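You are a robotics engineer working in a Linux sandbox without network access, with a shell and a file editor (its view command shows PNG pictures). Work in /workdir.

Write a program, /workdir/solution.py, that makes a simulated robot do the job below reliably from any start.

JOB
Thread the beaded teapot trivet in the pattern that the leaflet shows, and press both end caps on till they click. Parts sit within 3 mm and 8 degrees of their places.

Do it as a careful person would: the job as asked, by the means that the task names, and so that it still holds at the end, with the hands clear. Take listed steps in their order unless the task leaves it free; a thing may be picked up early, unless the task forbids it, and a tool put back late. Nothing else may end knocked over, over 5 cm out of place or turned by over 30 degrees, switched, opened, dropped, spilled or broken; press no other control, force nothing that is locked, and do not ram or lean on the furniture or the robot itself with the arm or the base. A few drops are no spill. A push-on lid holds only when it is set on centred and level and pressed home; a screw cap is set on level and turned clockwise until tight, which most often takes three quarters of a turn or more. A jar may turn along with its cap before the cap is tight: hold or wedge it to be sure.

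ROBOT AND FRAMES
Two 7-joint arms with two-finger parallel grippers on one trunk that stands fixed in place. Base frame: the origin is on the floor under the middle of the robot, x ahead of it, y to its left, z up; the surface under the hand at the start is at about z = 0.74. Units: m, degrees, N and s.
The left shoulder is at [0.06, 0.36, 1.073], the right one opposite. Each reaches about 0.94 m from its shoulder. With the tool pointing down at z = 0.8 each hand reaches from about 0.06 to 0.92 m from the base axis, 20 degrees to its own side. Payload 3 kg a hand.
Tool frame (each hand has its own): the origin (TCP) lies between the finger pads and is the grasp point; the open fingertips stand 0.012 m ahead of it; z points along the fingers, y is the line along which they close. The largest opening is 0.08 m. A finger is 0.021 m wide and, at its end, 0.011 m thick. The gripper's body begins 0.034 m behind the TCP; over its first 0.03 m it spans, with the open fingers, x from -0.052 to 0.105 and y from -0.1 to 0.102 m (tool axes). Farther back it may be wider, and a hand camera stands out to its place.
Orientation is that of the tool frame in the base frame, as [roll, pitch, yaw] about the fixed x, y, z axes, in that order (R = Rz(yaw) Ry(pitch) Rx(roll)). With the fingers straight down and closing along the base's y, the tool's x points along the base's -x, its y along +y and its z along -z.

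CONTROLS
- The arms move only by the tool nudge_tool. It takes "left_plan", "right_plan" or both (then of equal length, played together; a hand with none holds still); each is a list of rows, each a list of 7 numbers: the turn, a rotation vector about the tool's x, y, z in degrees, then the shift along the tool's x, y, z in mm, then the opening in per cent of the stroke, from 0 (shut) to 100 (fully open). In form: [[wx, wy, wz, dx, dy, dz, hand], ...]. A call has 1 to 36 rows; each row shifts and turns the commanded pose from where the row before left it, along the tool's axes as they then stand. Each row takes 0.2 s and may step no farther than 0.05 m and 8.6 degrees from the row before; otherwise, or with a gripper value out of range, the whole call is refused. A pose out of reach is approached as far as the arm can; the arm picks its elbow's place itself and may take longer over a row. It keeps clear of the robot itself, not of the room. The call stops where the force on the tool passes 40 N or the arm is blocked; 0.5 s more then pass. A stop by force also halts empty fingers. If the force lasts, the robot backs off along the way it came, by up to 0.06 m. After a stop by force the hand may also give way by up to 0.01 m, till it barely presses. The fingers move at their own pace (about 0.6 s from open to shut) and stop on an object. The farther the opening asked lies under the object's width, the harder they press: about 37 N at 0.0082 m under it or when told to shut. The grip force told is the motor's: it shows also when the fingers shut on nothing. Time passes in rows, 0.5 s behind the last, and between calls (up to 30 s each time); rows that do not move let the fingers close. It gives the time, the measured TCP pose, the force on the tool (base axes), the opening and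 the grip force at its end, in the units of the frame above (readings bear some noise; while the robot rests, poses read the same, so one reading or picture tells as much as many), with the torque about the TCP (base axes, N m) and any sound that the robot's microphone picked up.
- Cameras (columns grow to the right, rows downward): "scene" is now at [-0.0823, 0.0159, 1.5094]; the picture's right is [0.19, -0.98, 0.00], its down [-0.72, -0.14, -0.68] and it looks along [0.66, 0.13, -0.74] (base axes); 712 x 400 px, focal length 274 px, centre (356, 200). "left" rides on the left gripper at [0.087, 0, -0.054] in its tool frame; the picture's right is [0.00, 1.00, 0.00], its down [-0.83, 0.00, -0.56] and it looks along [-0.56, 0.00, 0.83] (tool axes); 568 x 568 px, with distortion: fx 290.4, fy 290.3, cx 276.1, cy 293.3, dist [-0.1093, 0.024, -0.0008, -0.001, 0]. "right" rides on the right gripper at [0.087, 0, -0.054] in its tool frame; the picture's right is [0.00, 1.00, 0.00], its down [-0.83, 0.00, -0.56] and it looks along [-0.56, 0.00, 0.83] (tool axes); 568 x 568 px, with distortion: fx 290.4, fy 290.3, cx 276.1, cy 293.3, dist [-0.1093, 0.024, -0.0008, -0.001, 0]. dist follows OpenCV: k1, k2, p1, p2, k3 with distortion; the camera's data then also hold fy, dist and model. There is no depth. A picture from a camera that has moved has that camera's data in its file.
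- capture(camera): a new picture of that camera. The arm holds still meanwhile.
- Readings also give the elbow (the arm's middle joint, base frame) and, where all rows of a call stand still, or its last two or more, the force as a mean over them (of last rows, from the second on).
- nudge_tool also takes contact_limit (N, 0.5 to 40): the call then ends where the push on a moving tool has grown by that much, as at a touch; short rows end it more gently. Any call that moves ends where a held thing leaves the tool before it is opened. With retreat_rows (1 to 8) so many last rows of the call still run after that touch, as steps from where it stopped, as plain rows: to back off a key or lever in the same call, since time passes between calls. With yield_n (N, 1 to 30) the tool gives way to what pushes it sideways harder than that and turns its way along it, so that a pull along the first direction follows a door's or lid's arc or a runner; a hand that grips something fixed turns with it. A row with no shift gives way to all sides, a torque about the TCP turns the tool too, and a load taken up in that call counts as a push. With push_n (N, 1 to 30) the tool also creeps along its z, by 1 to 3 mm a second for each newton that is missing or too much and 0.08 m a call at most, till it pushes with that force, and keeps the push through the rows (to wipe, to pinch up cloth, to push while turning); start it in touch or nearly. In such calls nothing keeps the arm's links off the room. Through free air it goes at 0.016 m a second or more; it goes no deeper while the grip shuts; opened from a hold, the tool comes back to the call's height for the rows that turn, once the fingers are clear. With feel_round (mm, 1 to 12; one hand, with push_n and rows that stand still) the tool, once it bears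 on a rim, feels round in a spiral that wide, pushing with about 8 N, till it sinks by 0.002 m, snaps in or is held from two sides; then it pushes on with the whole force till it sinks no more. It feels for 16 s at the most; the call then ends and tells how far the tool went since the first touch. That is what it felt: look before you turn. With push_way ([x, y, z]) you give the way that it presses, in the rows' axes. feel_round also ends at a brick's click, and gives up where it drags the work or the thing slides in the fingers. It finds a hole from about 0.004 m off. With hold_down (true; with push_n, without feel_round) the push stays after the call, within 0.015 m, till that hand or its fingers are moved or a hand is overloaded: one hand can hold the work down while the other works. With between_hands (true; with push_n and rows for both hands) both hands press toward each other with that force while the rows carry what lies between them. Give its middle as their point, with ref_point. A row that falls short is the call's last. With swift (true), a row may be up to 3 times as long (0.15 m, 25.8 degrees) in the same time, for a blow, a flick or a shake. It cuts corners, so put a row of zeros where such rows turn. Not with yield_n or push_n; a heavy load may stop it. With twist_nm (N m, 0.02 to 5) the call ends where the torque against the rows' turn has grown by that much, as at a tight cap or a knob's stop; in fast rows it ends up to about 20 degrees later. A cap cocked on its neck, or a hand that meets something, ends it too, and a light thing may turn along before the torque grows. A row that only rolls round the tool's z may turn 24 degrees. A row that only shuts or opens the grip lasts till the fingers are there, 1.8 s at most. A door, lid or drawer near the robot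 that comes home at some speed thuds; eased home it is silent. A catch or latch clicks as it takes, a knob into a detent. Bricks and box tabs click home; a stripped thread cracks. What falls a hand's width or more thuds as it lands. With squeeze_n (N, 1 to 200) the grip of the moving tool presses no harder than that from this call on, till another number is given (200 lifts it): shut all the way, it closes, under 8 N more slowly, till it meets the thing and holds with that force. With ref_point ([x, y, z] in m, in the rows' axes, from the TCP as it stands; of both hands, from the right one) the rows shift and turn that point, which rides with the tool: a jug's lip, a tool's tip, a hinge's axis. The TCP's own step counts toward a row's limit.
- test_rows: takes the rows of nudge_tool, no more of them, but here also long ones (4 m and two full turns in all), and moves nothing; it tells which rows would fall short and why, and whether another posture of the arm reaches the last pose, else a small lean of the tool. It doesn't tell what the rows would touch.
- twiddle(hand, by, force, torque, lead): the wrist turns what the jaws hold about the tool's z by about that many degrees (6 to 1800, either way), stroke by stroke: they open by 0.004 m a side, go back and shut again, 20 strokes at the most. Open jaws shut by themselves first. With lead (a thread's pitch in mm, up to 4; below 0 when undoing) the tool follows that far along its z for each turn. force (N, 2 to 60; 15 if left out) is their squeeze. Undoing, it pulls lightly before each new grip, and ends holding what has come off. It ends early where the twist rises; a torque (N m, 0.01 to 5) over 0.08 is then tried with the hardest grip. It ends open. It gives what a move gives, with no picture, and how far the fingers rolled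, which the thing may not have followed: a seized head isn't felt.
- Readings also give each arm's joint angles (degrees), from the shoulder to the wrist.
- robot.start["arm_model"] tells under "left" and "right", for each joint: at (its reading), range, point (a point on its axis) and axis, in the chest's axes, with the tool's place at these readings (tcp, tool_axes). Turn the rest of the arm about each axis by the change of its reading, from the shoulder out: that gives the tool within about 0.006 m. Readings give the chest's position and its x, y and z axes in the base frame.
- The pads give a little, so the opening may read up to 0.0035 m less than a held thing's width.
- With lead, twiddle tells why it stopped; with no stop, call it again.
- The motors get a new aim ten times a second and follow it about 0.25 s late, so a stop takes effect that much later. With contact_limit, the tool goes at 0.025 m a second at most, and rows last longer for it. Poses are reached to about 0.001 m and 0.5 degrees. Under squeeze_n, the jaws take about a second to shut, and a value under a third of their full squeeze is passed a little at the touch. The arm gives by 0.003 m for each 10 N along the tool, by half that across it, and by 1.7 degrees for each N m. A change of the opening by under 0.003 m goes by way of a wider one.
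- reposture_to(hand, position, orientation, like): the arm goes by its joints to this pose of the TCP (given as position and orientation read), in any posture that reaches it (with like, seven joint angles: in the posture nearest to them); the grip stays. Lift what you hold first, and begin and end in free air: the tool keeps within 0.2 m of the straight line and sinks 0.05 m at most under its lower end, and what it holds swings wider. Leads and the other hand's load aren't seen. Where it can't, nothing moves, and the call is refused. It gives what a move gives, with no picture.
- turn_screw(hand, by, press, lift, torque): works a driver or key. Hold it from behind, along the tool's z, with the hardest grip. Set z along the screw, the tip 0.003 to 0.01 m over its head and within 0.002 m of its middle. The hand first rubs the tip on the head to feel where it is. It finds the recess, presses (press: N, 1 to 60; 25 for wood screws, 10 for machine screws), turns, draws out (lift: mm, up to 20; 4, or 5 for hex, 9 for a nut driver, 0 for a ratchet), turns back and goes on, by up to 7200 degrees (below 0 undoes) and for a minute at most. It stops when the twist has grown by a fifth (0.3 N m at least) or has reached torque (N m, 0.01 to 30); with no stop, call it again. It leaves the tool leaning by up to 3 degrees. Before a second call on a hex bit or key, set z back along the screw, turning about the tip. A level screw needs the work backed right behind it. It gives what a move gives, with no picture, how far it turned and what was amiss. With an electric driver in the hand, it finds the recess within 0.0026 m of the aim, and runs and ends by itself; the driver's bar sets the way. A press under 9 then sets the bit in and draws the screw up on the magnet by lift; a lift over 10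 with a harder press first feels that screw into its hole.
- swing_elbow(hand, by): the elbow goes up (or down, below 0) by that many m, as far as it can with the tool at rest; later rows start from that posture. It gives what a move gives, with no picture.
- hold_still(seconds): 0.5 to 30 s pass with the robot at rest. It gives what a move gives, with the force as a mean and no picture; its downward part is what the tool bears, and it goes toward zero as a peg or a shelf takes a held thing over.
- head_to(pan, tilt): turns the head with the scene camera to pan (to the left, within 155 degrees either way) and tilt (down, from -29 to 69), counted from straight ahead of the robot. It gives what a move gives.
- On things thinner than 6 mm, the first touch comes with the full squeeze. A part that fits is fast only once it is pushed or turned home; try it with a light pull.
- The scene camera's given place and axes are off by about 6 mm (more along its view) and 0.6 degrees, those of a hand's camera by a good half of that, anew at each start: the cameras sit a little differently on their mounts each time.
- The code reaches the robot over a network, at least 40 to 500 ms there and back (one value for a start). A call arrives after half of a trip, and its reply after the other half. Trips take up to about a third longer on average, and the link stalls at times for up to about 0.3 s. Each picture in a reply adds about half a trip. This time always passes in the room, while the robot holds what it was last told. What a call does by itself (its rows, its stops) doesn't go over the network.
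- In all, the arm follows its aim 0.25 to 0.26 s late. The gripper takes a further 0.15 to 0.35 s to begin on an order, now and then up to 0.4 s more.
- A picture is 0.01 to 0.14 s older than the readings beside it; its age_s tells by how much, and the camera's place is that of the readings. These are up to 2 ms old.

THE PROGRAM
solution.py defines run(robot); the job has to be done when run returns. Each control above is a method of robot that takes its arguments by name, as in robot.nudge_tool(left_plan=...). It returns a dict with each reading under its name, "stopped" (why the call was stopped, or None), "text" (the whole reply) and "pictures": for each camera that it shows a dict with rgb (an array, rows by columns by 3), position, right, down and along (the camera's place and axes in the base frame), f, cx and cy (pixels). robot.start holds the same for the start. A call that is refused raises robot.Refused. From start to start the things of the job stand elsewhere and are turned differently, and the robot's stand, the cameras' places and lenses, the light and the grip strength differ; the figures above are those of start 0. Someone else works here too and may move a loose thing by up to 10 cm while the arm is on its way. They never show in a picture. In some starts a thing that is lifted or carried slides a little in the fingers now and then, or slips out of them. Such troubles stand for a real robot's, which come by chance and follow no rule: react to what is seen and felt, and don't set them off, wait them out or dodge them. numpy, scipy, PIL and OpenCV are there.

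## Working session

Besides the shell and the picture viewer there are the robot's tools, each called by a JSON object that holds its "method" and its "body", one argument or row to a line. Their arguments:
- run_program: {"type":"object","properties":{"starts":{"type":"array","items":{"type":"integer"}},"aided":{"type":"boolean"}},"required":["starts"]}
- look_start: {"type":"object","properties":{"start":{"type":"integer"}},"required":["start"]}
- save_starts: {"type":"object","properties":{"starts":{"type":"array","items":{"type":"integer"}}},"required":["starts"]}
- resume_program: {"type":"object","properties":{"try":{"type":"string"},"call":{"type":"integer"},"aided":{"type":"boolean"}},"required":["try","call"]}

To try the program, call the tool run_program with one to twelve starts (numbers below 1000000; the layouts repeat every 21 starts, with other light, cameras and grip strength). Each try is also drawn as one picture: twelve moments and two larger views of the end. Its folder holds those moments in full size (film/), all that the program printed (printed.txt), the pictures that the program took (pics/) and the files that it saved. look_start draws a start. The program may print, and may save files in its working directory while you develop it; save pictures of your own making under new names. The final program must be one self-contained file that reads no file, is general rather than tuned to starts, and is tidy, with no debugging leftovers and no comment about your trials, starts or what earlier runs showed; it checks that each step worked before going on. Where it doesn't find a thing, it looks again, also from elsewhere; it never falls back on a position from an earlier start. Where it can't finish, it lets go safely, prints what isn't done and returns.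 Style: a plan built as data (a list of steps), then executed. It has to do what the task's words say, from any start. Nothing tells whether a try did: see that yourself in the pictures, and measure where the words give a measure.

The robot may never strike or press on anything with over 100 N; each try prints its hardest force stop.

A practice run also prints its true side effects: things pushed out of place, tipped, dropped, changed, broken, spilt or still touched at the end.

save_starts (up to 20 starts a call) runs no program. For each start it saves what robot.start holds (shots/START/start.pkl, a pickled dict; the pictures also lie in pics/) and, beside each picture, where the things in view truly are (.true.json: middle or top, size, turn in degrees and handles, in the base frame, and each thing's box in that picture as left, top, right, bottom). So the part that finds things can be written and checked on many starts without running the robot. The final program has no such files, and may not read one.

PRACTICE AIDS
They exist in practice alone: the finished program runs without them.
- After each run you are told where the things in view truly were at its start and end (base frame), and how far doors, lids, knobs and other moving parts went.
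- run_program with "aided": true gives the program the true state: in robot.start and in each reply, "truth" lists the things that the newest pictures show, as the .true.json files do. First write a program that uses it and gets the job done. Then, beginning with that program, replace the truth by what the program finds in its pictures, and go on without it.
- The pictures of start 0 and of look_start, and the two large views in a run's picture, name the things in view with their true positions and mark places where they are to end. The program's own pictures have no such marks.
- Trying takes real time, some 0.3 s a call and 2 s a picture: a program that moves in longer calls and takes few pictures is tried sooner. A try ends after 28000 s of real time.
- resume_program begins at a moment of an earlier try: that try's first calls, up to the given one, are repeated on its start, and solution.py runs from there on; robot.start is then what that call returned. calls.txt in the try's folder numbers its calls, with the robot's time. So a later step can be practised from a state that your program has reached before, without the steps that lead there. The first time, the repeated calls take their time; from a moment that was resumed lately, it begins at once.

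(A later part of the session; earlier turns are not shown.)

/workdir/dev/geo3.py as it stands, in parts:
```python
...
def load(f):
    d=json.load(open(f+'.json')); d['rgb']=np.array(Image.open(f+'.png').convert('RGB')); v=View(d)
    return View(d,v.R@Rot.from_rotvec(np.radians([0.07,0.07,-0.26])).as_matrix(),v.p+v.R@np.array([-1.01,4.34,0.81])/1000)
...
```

View /tmp/a.png

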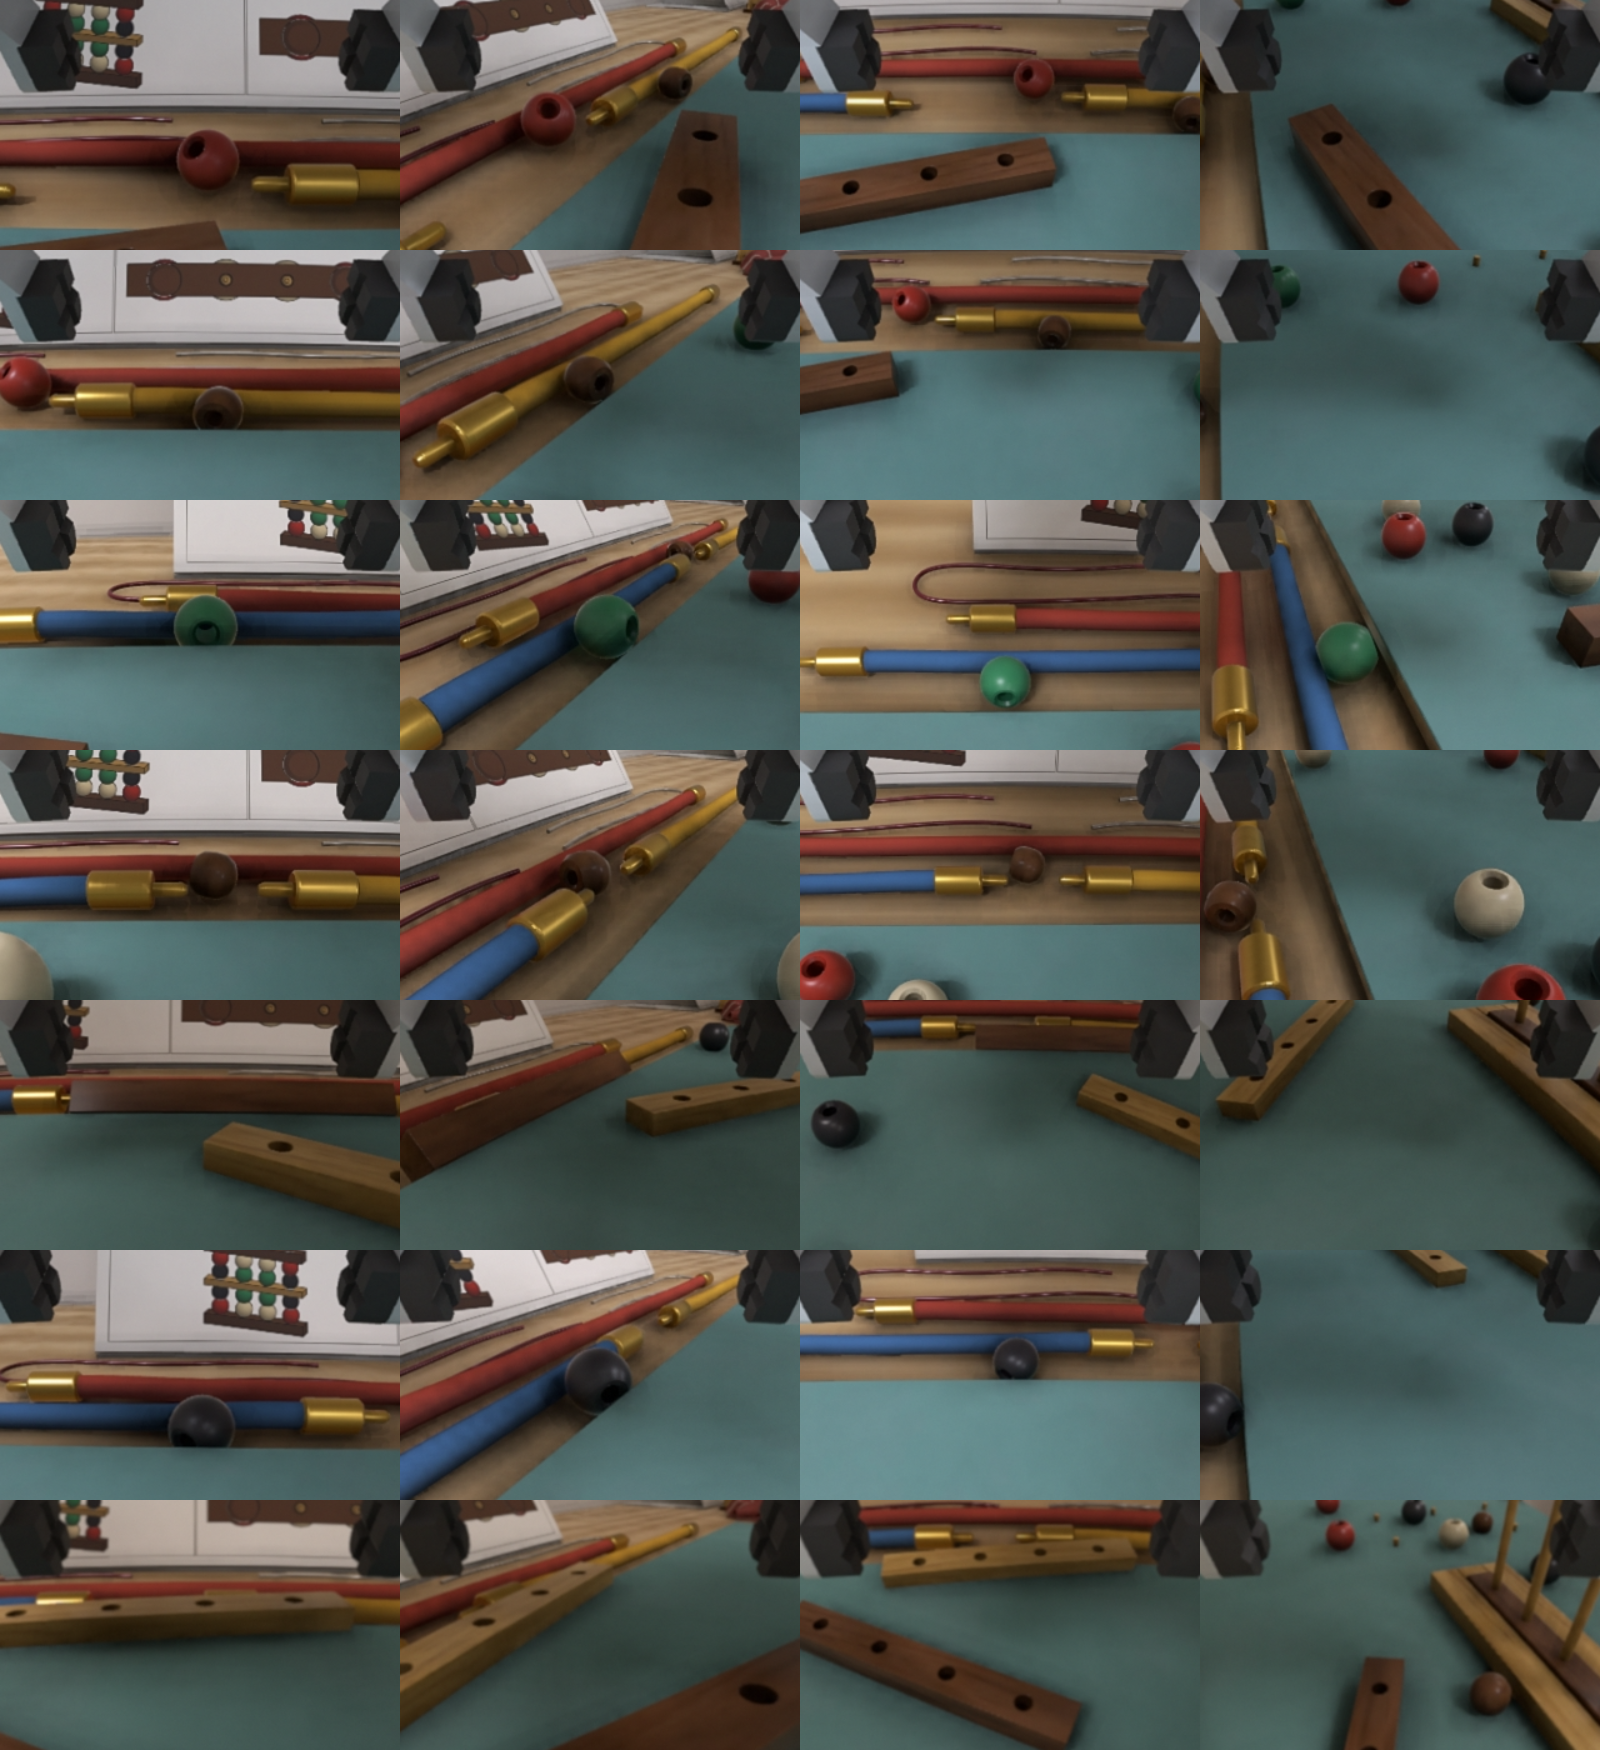

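```bash
cd /workdir; ls; ls dev runs shots; wc -l dev/*.py; cat dev/base0.py; cat dev/vis0.py
```

```text
dev
pics
runs
shots
solution.py
start0
dev:
ba.py
base0.py
geo.py
geo2.py
geo3.py
layouts.py
sheet.py
vis0.py

runs:
002_start3
003_start0
004_start0
005_start0
006_start0
007_start0
008_start1
008_start10
008_start12
008_start3
008_start6

shots:
0
1
10
11
12
13
14
15
16
17
18
19
2
3
4
5
6
7
8
9
   42 dev/ba.py
   48 dev/base0.py
   30 dev/geo.py
   23 dev/geo2.py
   22 dev/geo3.py
   25 dev/layouts.py
   22 dev/sheet.py
   51 dev/vis0.py
  263 total
import numpy as np, cv2, pickle, time
from scipy.spatial.transform import Rotation as Rot

def rpy(o): return Rot.from_euler('xyz', o, degrees=True).as_matrix()
DOWN = np.diag([-1.0, 1.0, -1.0])
def Rz(a): return Rot.from_euler('z', a, degrees=True).as_matrix()
def Ry(a): return Rot.from_euler('y', a, degrees=True).as_matrix()
def Rx(a): return Rot.from_euler('x', a, degrees=True).as_matrix()

class Bot:
    def __init__(s, robot):
        s.r = robot; s.last = robot.start
        s.grip = {h: 100.0*min(1,robot.start[h+'_finger_gap']/0.08) for h in ('left','right')}
        s.cmd = {h: s.pose(h) for h in ('left','right')}
        s.log=[]
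    def pose(s, h):
        return np.array(s.last[h+'_position']), rpy(s.last[h+'_orientation'])
    def rows(s, p0, R0, p1, R1, g, step=0.045, turn=8.0):
        rv = Rot.from_matrix(R0.T@R1).as_rotvec()
        L = max(np.linalg.norm(p1-p0)/step, np.degrees(np.linalg.norm(rv))/turn, 1e-6)
        tail=[t for t in (0.5,0.2,0.06) if t<L*0.6]
        while sum(tail)>0.8*L: tail.pop(0)
        n=int(np.ceil(L-sum(tail)))
        fr=[(L-sum(tail))/n/L]*n+[t/L for t in tail]
        out=[]; R=R0
        for f in fr:
            d = R.T@(p1-p0)*f*1000
            out.append([*np.degrees(rv*f), *d, g])
            R = R@Rot.from_rotvec(rv*f).as_matrix()
        return [[float(v) for v in r] for r in out]
    def go(s, h, p, R, g=None, step=0.045, hold=0, **kw):
        if g is not None: s.grip[h]=g
        p0,R0 = s.cmd[h]
        p=np.array(p,float)
        rows = s.rows(p0,R0,p,R,s.grip[h],step)+[[0,0,0,0,0,0,s.grip[h]]]*hold
        for i in range(0,len(rows),36):
            s.last = s.r.nudge_tool(**{h+'_plan':rows[i:i+36]}, **kw)
        p1,R1=s.pose(h)
        s.cmd[h]=(p,R) if not s.last['stopped'] else (p1,R1)
        print('go',h,np.round(p,4),'err',np.round((p1-p)*1000,1),np.round(np.degrees(Rot.from_matrix(R.T@R1).as_rotvec()),2),(s.last['stopped'] or '')[:40],'t',s.last['time'], 'F',s.last[h+'_contact_force'],'gap',s.last[h+'_finger_gap'],s.last[h+'_gripper_force'])
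        return s.last
    def cap(s, c):
        r = s.r.capture(camera=c)
        pic=r['pictures'][c]
        s.log.append(dict(cam=c,pic=pic,read={k:v for k,v in s.last.items() if k!='pictures'},truth=r.get('truth')))
        return pic
    def save(s):
        pickle.dump(s.log,open('log.pkl','wb'))
import numpy as np, cv2
from scipy.spatial.transform import Rotation as Rot
from scipy.optimize import least_squares
def unit(v): v=np.asarray(v,float); return v/np.linalg.norm(v,axis=-1,keepdims=True)
class View:
    def __init__(s,pic,R=None,p=None):
        s.rgb=pic['rgb']; s.K=np.array([[pic['f'],0,pic['cx']],[0,pic.get('fy',pic['f']),pic['cy']],[0,0,1]])
        s.dist=np.array(pic.get('dist',np.zeros(5)),float)
        if R is None:
            R=np.column_stack([pic['right'],pic['down'],pic['along']]); u,_,vt=np.linalg.svd(R); R=u@vt; p=np.array(pic['position'],float)
        s.R,s.p=R,p
        s.lab=cv2.cvtColor(s.rgb.astype(np.float32)/255,cv2.COLOR_RGB2Lab)
    def pix(s,c):
        x=c[...,0]/c[...,2]; y=c[...,1]/c[...,2]; r2=x*x+y*y; k1,k2,p1,p2,k3=s.dist
        k=1+r2*(k1+r2*(k2+r2*k3))
        return np.stack([s.K[0,0]*(x*k+2*p1*x*y+p2*(r2+2*x*x))+s.K[0,2], s.K[1,1]*(y*k+p1*(r2+2*y*y)+2*p2*x*y)+s.K[1,2]],-1)
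    def project(s,P): return s.pix((np.asarray(P)-s.p)@s.R)
    def dirs(s,uv):
        uv=np.asarray(uv,float); q=cv2.undistortPointsIter(uv.reshape(-1,1,2),s.K,s.dist,None,None,(3,30,1e-9)).reshape(uv.shape)
        return unit(np.concatenate([q,np.ones(q.shape[:-1]+(1,))],-1))
    def rays(s,uv): return s.dirs(uv)@s.R.T
    def sample(s,uv,img=None):
        img=s.lab if img is None else img
        return cv2.remap(img,uv[...,0].astype(np.float32),uv[...,1].astype(np.float32),cv2.INTER_CUBIC,borderMode=cv2.BORDER_REPLICATE)
def fit_ball(v,P,r,search=0.5):
    c=(np.asarray(P)-v.p)@v.R; d=unit(c); a=r/np.sqrt(c@c-r*r)
    for it,span in enumerate((search,0.25,0.15)):
        e1=unit(np.cross([0,1,0],d)); e2=np.cross(d,e1)
        phi=np.arange(72)*2*np.pi/72; u=np.stack([np.cos(phi),np.sin(phi)],1)
        w=max(a*span,3/290)
        rho=np.arange(a-w,a+w,0.25/290)
        pts=d+(u@np.array([e1,e2]))[:,None,:]*rho[None,:,None]
        S=v.sample(v.pix(pts))
        S=cv2.GaussianBlur(S,(0,0),sigmaX=2,sigmaY=0.7)
        G=np.linalg.norm(np.gradient(S,axis=1)*[0.7,1,1],axis=2)
        if it==0:
            best=None
            g=np.arange(-w,w,0.5/290)
            X,Y=np.meshgrid(g,g); 
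            idx=np.clip(np.round((a+X[...,None]*u[:,0]+Y[...,None]*u[:,1]-rho[0])/(rho[1]-rho[0])).astype(int),0,len(rho)-1)
            sc=np.sqrt(G)[np.arange(72),idx].mean(-1); i=np.unravel_index(sc.argmax(),sc.shape)
            d=unit(d+X[i]*e1+Y[i]*e2); continue
        k=np.clip((G*np.exp(-((rho-a)/w)**2)).argmax(1),1,len(rho)-2); ar=np.arange(72)
        g0,g1,g2=G[ar,k-1],G[ar,k],G[ar,k+1]
        rr=rho[k]+np.clip(0.5*(g0-g2)/(g0-2*g1+g2-1e-9),-1,1)*(rho[1]-rho[0])
        A=np.column_stack([u,np.ones(72)]); wt=np.ones(72)
        for _ in range(8):
            x=np.linalg.lstsq(A*wt[:,None],rr*wt,rcond=None)[0]; res=(rr-A@x)*290
            wt=1/np.sqrt(1+(res/0.4)**2)
        d=unit(d+x[0]*e1+x[1]*e2); a=x[2]
    return d,a,np.median(np.abs(res))
```

```bash
cd /workdir; cat dev/ba.py; cat dev/geo.py; cat dev/sheet.py; cat dev/layouts.py; cat solution.py | tail -60
```

```text
import pickle,json,sys
sys.path.insert(0,'dev')
from vis0 import *
log=pickle.load(open('runs/005_start0/log.pkl','rb'))
T=json.load(open('shots/0/pics/000_scene.true.json'))['things']
B=np.array([t['centre'] for t in T])
for hand,es in (('left',log[:12]),('right',log[12:])):
    obs=[]
    for i,e in enumerate(es):
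        v=View(e['pic'])
        for j,P in enumerate(B):
            c=(P-v.p)@v.R
            if c[2]<0.05 or np.hypot(*c[:2])/c[2]>1.3: continue
            uv=v.project(P)
            if not(30<uv[0]<538 and 30<uv[1]<370): continue
            el=np.degrees(np.arccos(unit(v.p-P)[2]))
            if el>58: continue
            d,a,res=fit_ball(v,P,0.0125,0.6)
            if res<0.3: obs.append((i,j,d,a,res))
    print(hand,len(obs))
    I=np.array([o[0] for o in obs]);J=np.array([o[1] for o in obs]);D=np.array([o[2] for o in obs]);Aa=np.array([o[3] for o in obs])
    nomR=np.column_stack([[0,1,0],[-0.827,0,-0.562],[-0.562,0,0.827]]); u,_,vt=np.linalg.svd(nomR); nomR=u@vt
    for mode in ('cam','tcp'):
        if mode=='cam':
            vs=[View(e['pic']) for e in es]; Rs=np.array([v.R for v in vs]); ps=np.array([v.p for v in vs])
        else:
            Rt=np.array([Rot.from_euler('xyz',e['read'][hand+'_orientation'],degrees=True).as_matrix() for e in es]); pt=np.array([e['read'][hand+'_position'] for e in es])
            Rs=Rt@nomR; ps=pt+Rt@np.array([0.087,0,-0.054])
        def f(x,full=False):
            R=Rs@Rot.from_rotvec(x[:3]).as_matrix(); p=ps+Rs@x[3:6]; Bx=B+x[6:].reshape(-1,3)
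            c=np.einsum('nij,ni->nj',R[I],Bx[J]-p[I])
            r=np.cross(unit(c),D)*290
            if full: return r,c
            return np.concatenate([r.ravel(),x[6:]/0.002*0.3])
        s=least_squares(f,np.zeros(6+48),loss='soft_l1',f_scale=0.3,x_scale=1e-3)
        r,c=f(s.x,True); n=np.linalg.norm(r,axis=1)
        print(mode,'rot',np.round(np.degrees(s.x[:3]),2),'t',np.round(s.x[3:6]*1000,2),'med',np.median(n),'per view',np.round([np.median(n[I==i]) for i in range(12)],2))
        print('  bead dev mean',np.round(s.x[6:].reshape(-1,3).mean(0)*1000,2),'std',np.round(s.x[6:].reshape(-1,3).std(0)*1000,2))
        dist=np.linalg.norm(c,axis=1); rad=dist*np.sin(np.arctan(Aa))
        for col in ('red','cream','black','green'):
            m=np.array([col in T[j]['name'] for j in J]); print('   ',col,np.round(np.median(rad[m])*1000,2),np.round(np.std(rad[m])*1000,2),end='')
        print()
import pickle,json,sys
sys.path.insert(0,'dev')
from vis0 import *
log=pickle.load(open('runs/005_start0/log.pkl','rb'))
def cal(e):
    v=View(e['pic']); return View(e['pic'],v.R@Rot.from_rotvec(np.radians([0.26,-0.03,0.13])).as_matrix(),v.p+v.R@np.array([-4.22,-1.39,0.96])/1000)
V=[cal(e) for e in log[:12]]
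def ortho(v,o,a,b,w,h,res=0.00025):
    A,Bb=np.meshgrid(np.arange(w)*res,np.arange(h)*res)
    P=np.array(o)+A[...,None]*np.array(a)+Bb[...,None]*np.array(b)
    return v.sample(v.project(P),v.rgb)
def grid(im,res,x0,y0,sx,sy,step=0.01):
    im=im.copy()
    n=int(step/res)
    for i in range(0,im.shape[1],n):
        im[:8,i]=255; im[::4,i]=(im[::4,i]*0.6).astype(np.uint8)
        if i%(2*n)==0: cv2.putText(im,'%d'%round((x0+sx*i*res)*1000),(i+2,20),0,0.4,(255,255,255),1)
    for i in range(0,im.shape[0],n):
        im[i,:8]=255; im[i,::4]=(im[i,::4]*0.6).astype(np.uint8)
        cv2.putText(im,'%d'%round((y0+sy*i*res)*1000),(2,i+12),0,0.4,(255,255,255),1)
    return im
if __name__=='__main__':
    # find plane of rods: x
    ims=[]
    for k in (2,10):
        ims.append(grid(ortho(V[k],[0.649,0.25,0.92],[0,-1,0],[0,0,-1],800,720),0.00025,0.25,0.92,-1,-1))
    top=[]
    for k,z in ((1,0.766),(9,0.766)):
        top.append(grid(ortho(V[k],[0.73,0.27,z],[0,-1,0],[-1,0,0],800,520),0.00025,0.27,0.73,-1,-1))
    cv2.imwrite('/tmp/a.png',np.vstack([np.hstack(ims),np.hstack(top)])[...,::-1])
import sys,glob,cv2,numpy as np,os
# sheet.py run i0 i1 [cols] [scale] [crop x0,y0,x1,y1]
run=glob.glob(f'/workdir/runs/{int(sys.argv[1]):03d}_*')[0]
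fs=sorted(glob.glob(run+'/pics/*.png'),key=lambda f:(int(os.path.basename(f).split('_')[0]),f))[3:]
sel=sys.argv[2]
if ':' in sel:
    a,b=sel.split(':'); idx=list(range(len(fs)))[slice(int(a) if a else None,int(b) if b else None)]
else: idx=[int(x) for x in sel.split(',')]
cols=int(sys.argv[3]) if len(sys.argv)>3 else 4
sc=float(sys.argv[4]) if len(sys.argv)>4 else 0.65
crop=[int(x) for x in sys.argv[5].split(',')] if len(sys.argv)>5 else None
ims=[]
for i in idx:
    im=cv2.imread(fs[i])
    if 'scene' not in fs[i]: im=im[::-1,::-1]
    else: im=cv2.resize(im,(568,568))
    if crop: im=im[crop[1]:crop[3],crop[0]:crop[2]]
    im=cv2.resize(im,None,fx=sc,fy=sc,interpolation=cv2.INTER_AREA if sc<1 else cv2.INTER_CUBIC)
    cv2.putText(im,f'{i} {os.path.basename(fs[i])[:-4]}',(3,14),0,0.5,(0,255,255),1); ims.append(im)
while len(ims)%cols: ims.append(np.zeros_like(ims[0]))
cv2.imwrite('/tmp/a.png',np.vstack([np.hstack(ims[i:i+cols]) for i in range(0,len(ims),cols)]))
print(len(fs))
import pickle,json,sys
sys.path.insert(0,'dev')
from vis0 import *
res=0.00125
def one(s):
    d=pickle.load(open(f'shots/{s}/start.pkl','rb'))
    T=json.load(open(f'shots/{s}/pics/000_scene.true.json'))['things']
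    cy=np.mean([d['left_position'][1],d['right_position'][1]])
    Y,X=np.meshgrid(0.62-np.arange(800)*res,0.97-np.arange(430)*res)
    P=np.stack([X,Y,np.full_like(X,0.76)],-1)
    out=None;best=None
    for c in ('scene','left','right'):
        v=View(d['pictures'][c]); uv=v.project(P); im=v.sample(uv,v.rgb)
        cc=(P-v.p)@v.R
        if c=='scene': out=im; best=np.full(X.shape,9.); continue
        u,w=uv[...,0],uv[...,1]
        ok=(u>0)&(u<567)&(w>0)&(w<490)&(cc[...,2]>0.05)&(np.hypot(cc[...,0],cc[...,1])/cc[...,2]<1.6)
        ok&=~((w>365)&(np.abs(u-288)>95)&(np.abs(u-288)<165+(w-365)*1.2))
        dist=np.linalg.norm(cc,axis=-1); m=ok&(dist<best)
        out[m]=im[m]; best[m]=dist[m]
    cv2.putText(out,str(s),(5,25),0,0.9,(255,255,0),2)
    return out
for k,rng in enumerate((range(0,8),range(8,14),range(14,20))):
    ims=[one(s) for s in rng]
    cv2.imwrite(f'/tmp/l{k}.png',np.vstack([np.hstack(ims[i:i+2]) for i in range(0,len(ims),2)])[...,::-1])
        s.cmd = {h: s.pose(h) for h in ('left','right')}
        s.log=[]
    def pose(s, h):
        return np.array(s.last[h+'_position']), rpy(s.last[h+'_orientation'])
    def rows(s, p0, R0, p1, R1, g, step=0.045, turn=8.0):
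        rv = Rot.from_matrix(R0.T@R1).as_rotvec()
        L = max(np.linalg.norm(p1-p0)/step, np.degrees(np.linalg.norm(rv))/turn, 1e-6)
        tail=[t for t in (0.5,0.2,0.06) if t<L*0.6]
        while sum(tail)>0.8*L: tail.pop(0)
        n=int(np.ceil(L-sum(tail)))
        fr=[(L-sum(tail))/n/L]*n+[t/L for t in tail]
        out=[]; R=R0
        for f in fr:
            d = R.T@(p1-p0)*f*1000
            out.append([*np.degrees(rv*f), *d, g])
            R = R@Rot.from_rotvec(rv*f).as_matrix()
        return [[float(v) for v in r] for r in out]
    def go(s, h, p, R, g=None, step=0.045, hold=0, **kw):
        if g is not None: s.grip[h]=g
        p0,R0 = s.cmd[h]
        p=np.array(p,float)
        rows = s.rows(p0,R0,p,R,s.grip[h],step)+[[0,0,0,0,0,0,s.grip[h]]]*hold
        for i in range(0,len(rows),36):
            s.last = s.r.nudge_tool(**{h+'_plan':rows[i:i+36]}, **kw)
        p1,R1=s.pose(h)
        s.cmd[h]=(p,R) if not s.last['stopped'] else (p1,R1)
        print('go',h,np.round(p,4),'err',np.round((p1-p)*1000,1),np.round(np.degrees(Rot.from_matrix(R.T@R1).as_rotvec()),2),(s.last['stopped'] or '')[:40],'t',s.last['time'], 'F',s.last[h+'_contact_force'],'gap',s.last[h+'_finger_gap'],s.last[h+'_gripper_force'])
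        return s.last
    def cap(s, c):
        r = s.r.capture(camera=c)
        pic=r['pictures'][c]
        s.log.append(dict(cam=c,pic=pic,read={k:v for k,v in s.last.items() if k!='pictures'},truth=r.get('truth')))
        return pic
    def save(s):
        pickle.dump(s.log,open('log.pkl','wb'))

def run(robot):
    b = Bot(robot); h='left'
    key=round(robot.start['left_position'][0],2),round(robot.start['left_position'][1],2)
    T={(0.46,0.34):[(0.909,0.18),(0.88,0.09)],(0.46,0.24):[(0.831,0.295),(0.845,0.135)],(0.53,0.22):[(0.865,-0.03)],(0.61,0.18):[(0.878,0.226)],(0.49,0.27):[(0.90,0.15)]}[key]
    b.go('right',[0.45,-0.40,1.05],DOWN)
    for x,y in T:
        P=np.array([x,y,0.755])
        for yaw,tilt,up in ((0,-25,0.05),(-60,-25,0.05),(0,0,0.09),(-110,-10,0.06)):
            R=Rz(yaw)@Ry(tilt)@DOWN
            p=P+R@np.array([0.01,0,-up])
            sh=np.array([0.06,0.36,0])
            for k in range(10):
                w=p-R[:,2]*0.207-[0.06,0.36,1.073]
                if np.linalg.norm(w)<0.775: break
                d=p-sh; d[2]=0; p=p-0.012*d/np.linalg.norm(d)
            b.go(h,[*p[:2],0.96],R); b.go(h,p,R)
            for t in b.last.get('truth') or []:
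                if 'bead' not in t['name'] or t['tilt']>5: print('    ',t)
            b.cap(h)
            b.go(h,[*p[:2],0.96],R)
    for t in b.last.get('truth') or []:
        if 'bead' not in t['name'] or t['tilt']>5: print('    ',t)
    b.save()
    print('\n'*600)
```

View /workdir/start0/pics/000_scene.png

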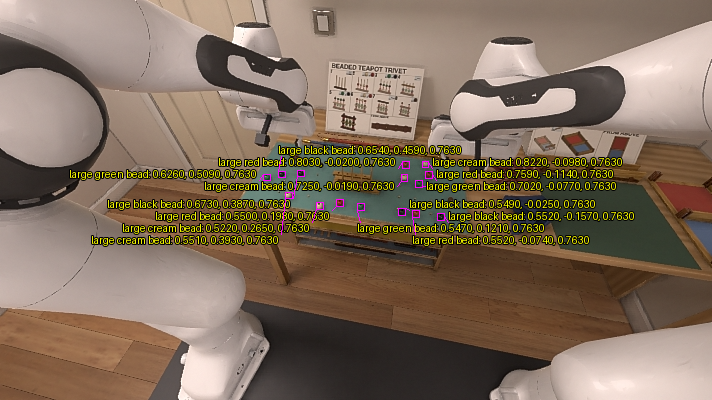

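View /workdir/start0/pics/000_left.png

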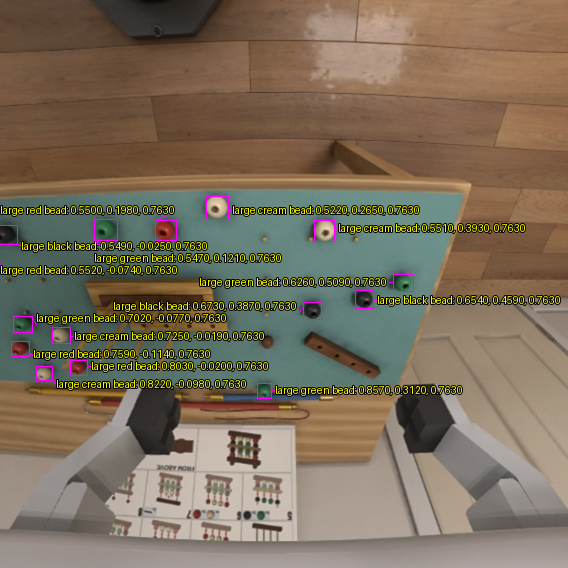

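```bash
cd /workdir; cat > dev/leaf.py <<'E'
import pickle,json,sys
sys.path.insert(0,'dev')
from vis0 import *
ims=[]
for s in range(20):
    d=pickle.load(open(f'shots/{s}/start.pkl','rb'))
    im=d['pictures']['scene']['rgb']
    ims.append(cv2.resize(im[30:170,280:470],None,fx=2,fy=2,interpolation=cv2.INTER_CUBIC))
    cv2.putText(ims[-1],str(s),(5,25),0,0.9,(255,255,0),2)
cv2.imwrite('/tmp/a.png',np.vstack([np.hstack(ims[i:i+5]) for i in range(0,20,5)])[...,::-1])
E
python3 dev/leaf.py; python3 dev/layouts.py; python3 -c "
import pickle
d=pickle.load(open('/workdir/shots/0/start.pkl','rb'))
for k,v in d.items():
    if k not in('pictures','truth'): print(k,v)
"
```

```text
stopped None
text time: 0.0
left_position: [0.5061, 0.3389, 1.0455]
left_orientation: [180.0, 0.0, -180.0]
left_contact_force: [0.1, 0.4, 0.1]
left_ft_torque: [0.04, 0.02, -0.01]
left_finger_gap: 0.08
left_gripper_force: 0.1
left_joint angles: [1.5, -15.6, 1.2, 139.7, 0.4, 55.9, 2.4]
left_elbow: [0.0546, 0.3549, 1.3993]
right_position: [0.5005, -0.1541, 1.0482]
right_orientation: [-180.0, 0.0, -180.0]
right_contact_force: [0.3, -0.1, -0.2]
right_ft_torque: [0.0, 0.0, -0.01]
right_finger_gap: 0.08
right_gripper_force: 0.0
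right_joint angles: [19.1, -9.0, 5.8, 132.4, 1.1, 56.6, 24.2]
right_elbow: [0.0865, -0.3443, 1.3953]
chest position: [0.0, 0.0001, 1.0731]
chest axes: [[1.0, 0.0, 0.0], [0.0, 1.0, 0.0], [0.0, 0.0, 1.0]]
head pan, tilt: [11.1, 47.4]
time 0.0
left_position [0.5061, 0.3389, 1.0455]
left_orientation [180.0, 0.0, -180.0]
left_contact_force [0.1, 0.4, 0.1]
left_ft_torque [0.04, 0.02, -0.01]
left_finger_gap 0.08
left_gripper_force 0.1
left_joint angles [1.5, -15.6, 1.2, 139.7, 0.4, 55.9, 2.4]
left_elbow [0.0546, 0.3549, 1.3993]
right_position [0.5005, -0.1541, 1.0482]
right_orientation [-180.0, 0.0, -180.0]
right_contact_force [0.3, -0.1, -0.2]
right_ft_torque [0.0, 0.0, -0.01]
right_finger_gap 0.08
right_gripper_force 0.0
right_joint angles [19.1, -9.0, 5.8, 132.4, 1.1, 56.6, 24.2]
right_elbow [0.0865, -0.3443, 1.3953]
chest position [0.0, 0.0001, 1.0731]
chest axes [[1.0, 0.0, 0.0], [0.0, 1.0, 0.0], [0.0, 0.0, 1.0]]
head pan, tilt [11.1, 47.4]
arm_model {'left': {'at': [1.5, -15.63, 1.16, 139.73, 0.38, 55.89, 2.41], 'range': [[-164.0, 164.0], [-99.0, 99.0], [-164.0, 164.0], [6.0, 174.0], [-164.0, 164.0], [-33.0, 179.0], [-209.0, 119.0]], 'point': [[0.06, 0.36, 0.0], [0.06, 0.36, 0.0], [-0.0251, 0.3622, 0.3043], [0.0543, 0.3585, 0.3265], [0.4181, 0.3427, 0.1795], [0.4181, 0.3427, 0.1795], [0.506, 0.339, 0.0725]], 'axis': [[0.0, 0.0, -1.0], [0.0261, 0.9997, 0.0], [0.2693, -0.007, -0.963], [0.0456, 0.9989, 0.0055], [-0.8272, 0.0347, 0.5608], [0.042, 0.9991, 0.0], [0.0001, 0.0, 1.0]], 'slides': [False, False, False, False, False, False, False], 'tcp': [0.506, 0.339, -0.0275], 'tool_axes': [[-1.0, -0.0001, 0.0001], [-0.0001, 1.0, 0.0], [-0.0001, 0.0, -1.0]]}, 'right': {'at': [19.08, -8.98, 5.8, 132.36, 1.09, 56.59, 24.22], 'range': [[-164.0, 164.0], [-99.0, 99.0], [-164.0, 164.0],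 [6.0, 174.0], [-164.0, 164.0], [-33.0, 179.0], [-209.0, 119.0]], 'point': [[0.06, -0.36, 0.0], [0.06, -0.36, 0.0], [0.0134, -0.3761, 0.3121], [0.0873, -0.3417, 0.3249], [0.4204, -0.1902, 0.1823], [0.4204, -0.1902, 0.1823], [0.5006, -0.1541, 0.0753]], 'axis': [[0.0, 0.0, 1.0], [-0.3269, 0.9451, 0.0], [-0.1476, -0.051, 0.9877], [-0.4196, 0.9076, -0.0158], [0.7613, 0.3424, -0.5507], [-0.4102, 0.912, 0.0], [-0.0002, 0.0, -1.0]], 'slides': [False, False, False, False, False, False, False], 'tcp': [0.5006, -0.1541, -0.0247], 'tool_axes': [[-1.0, 0.0, 0.0002], [0.0, 1.0, 0.0], [-0.0002, 0.0, -1.0]]}}
```

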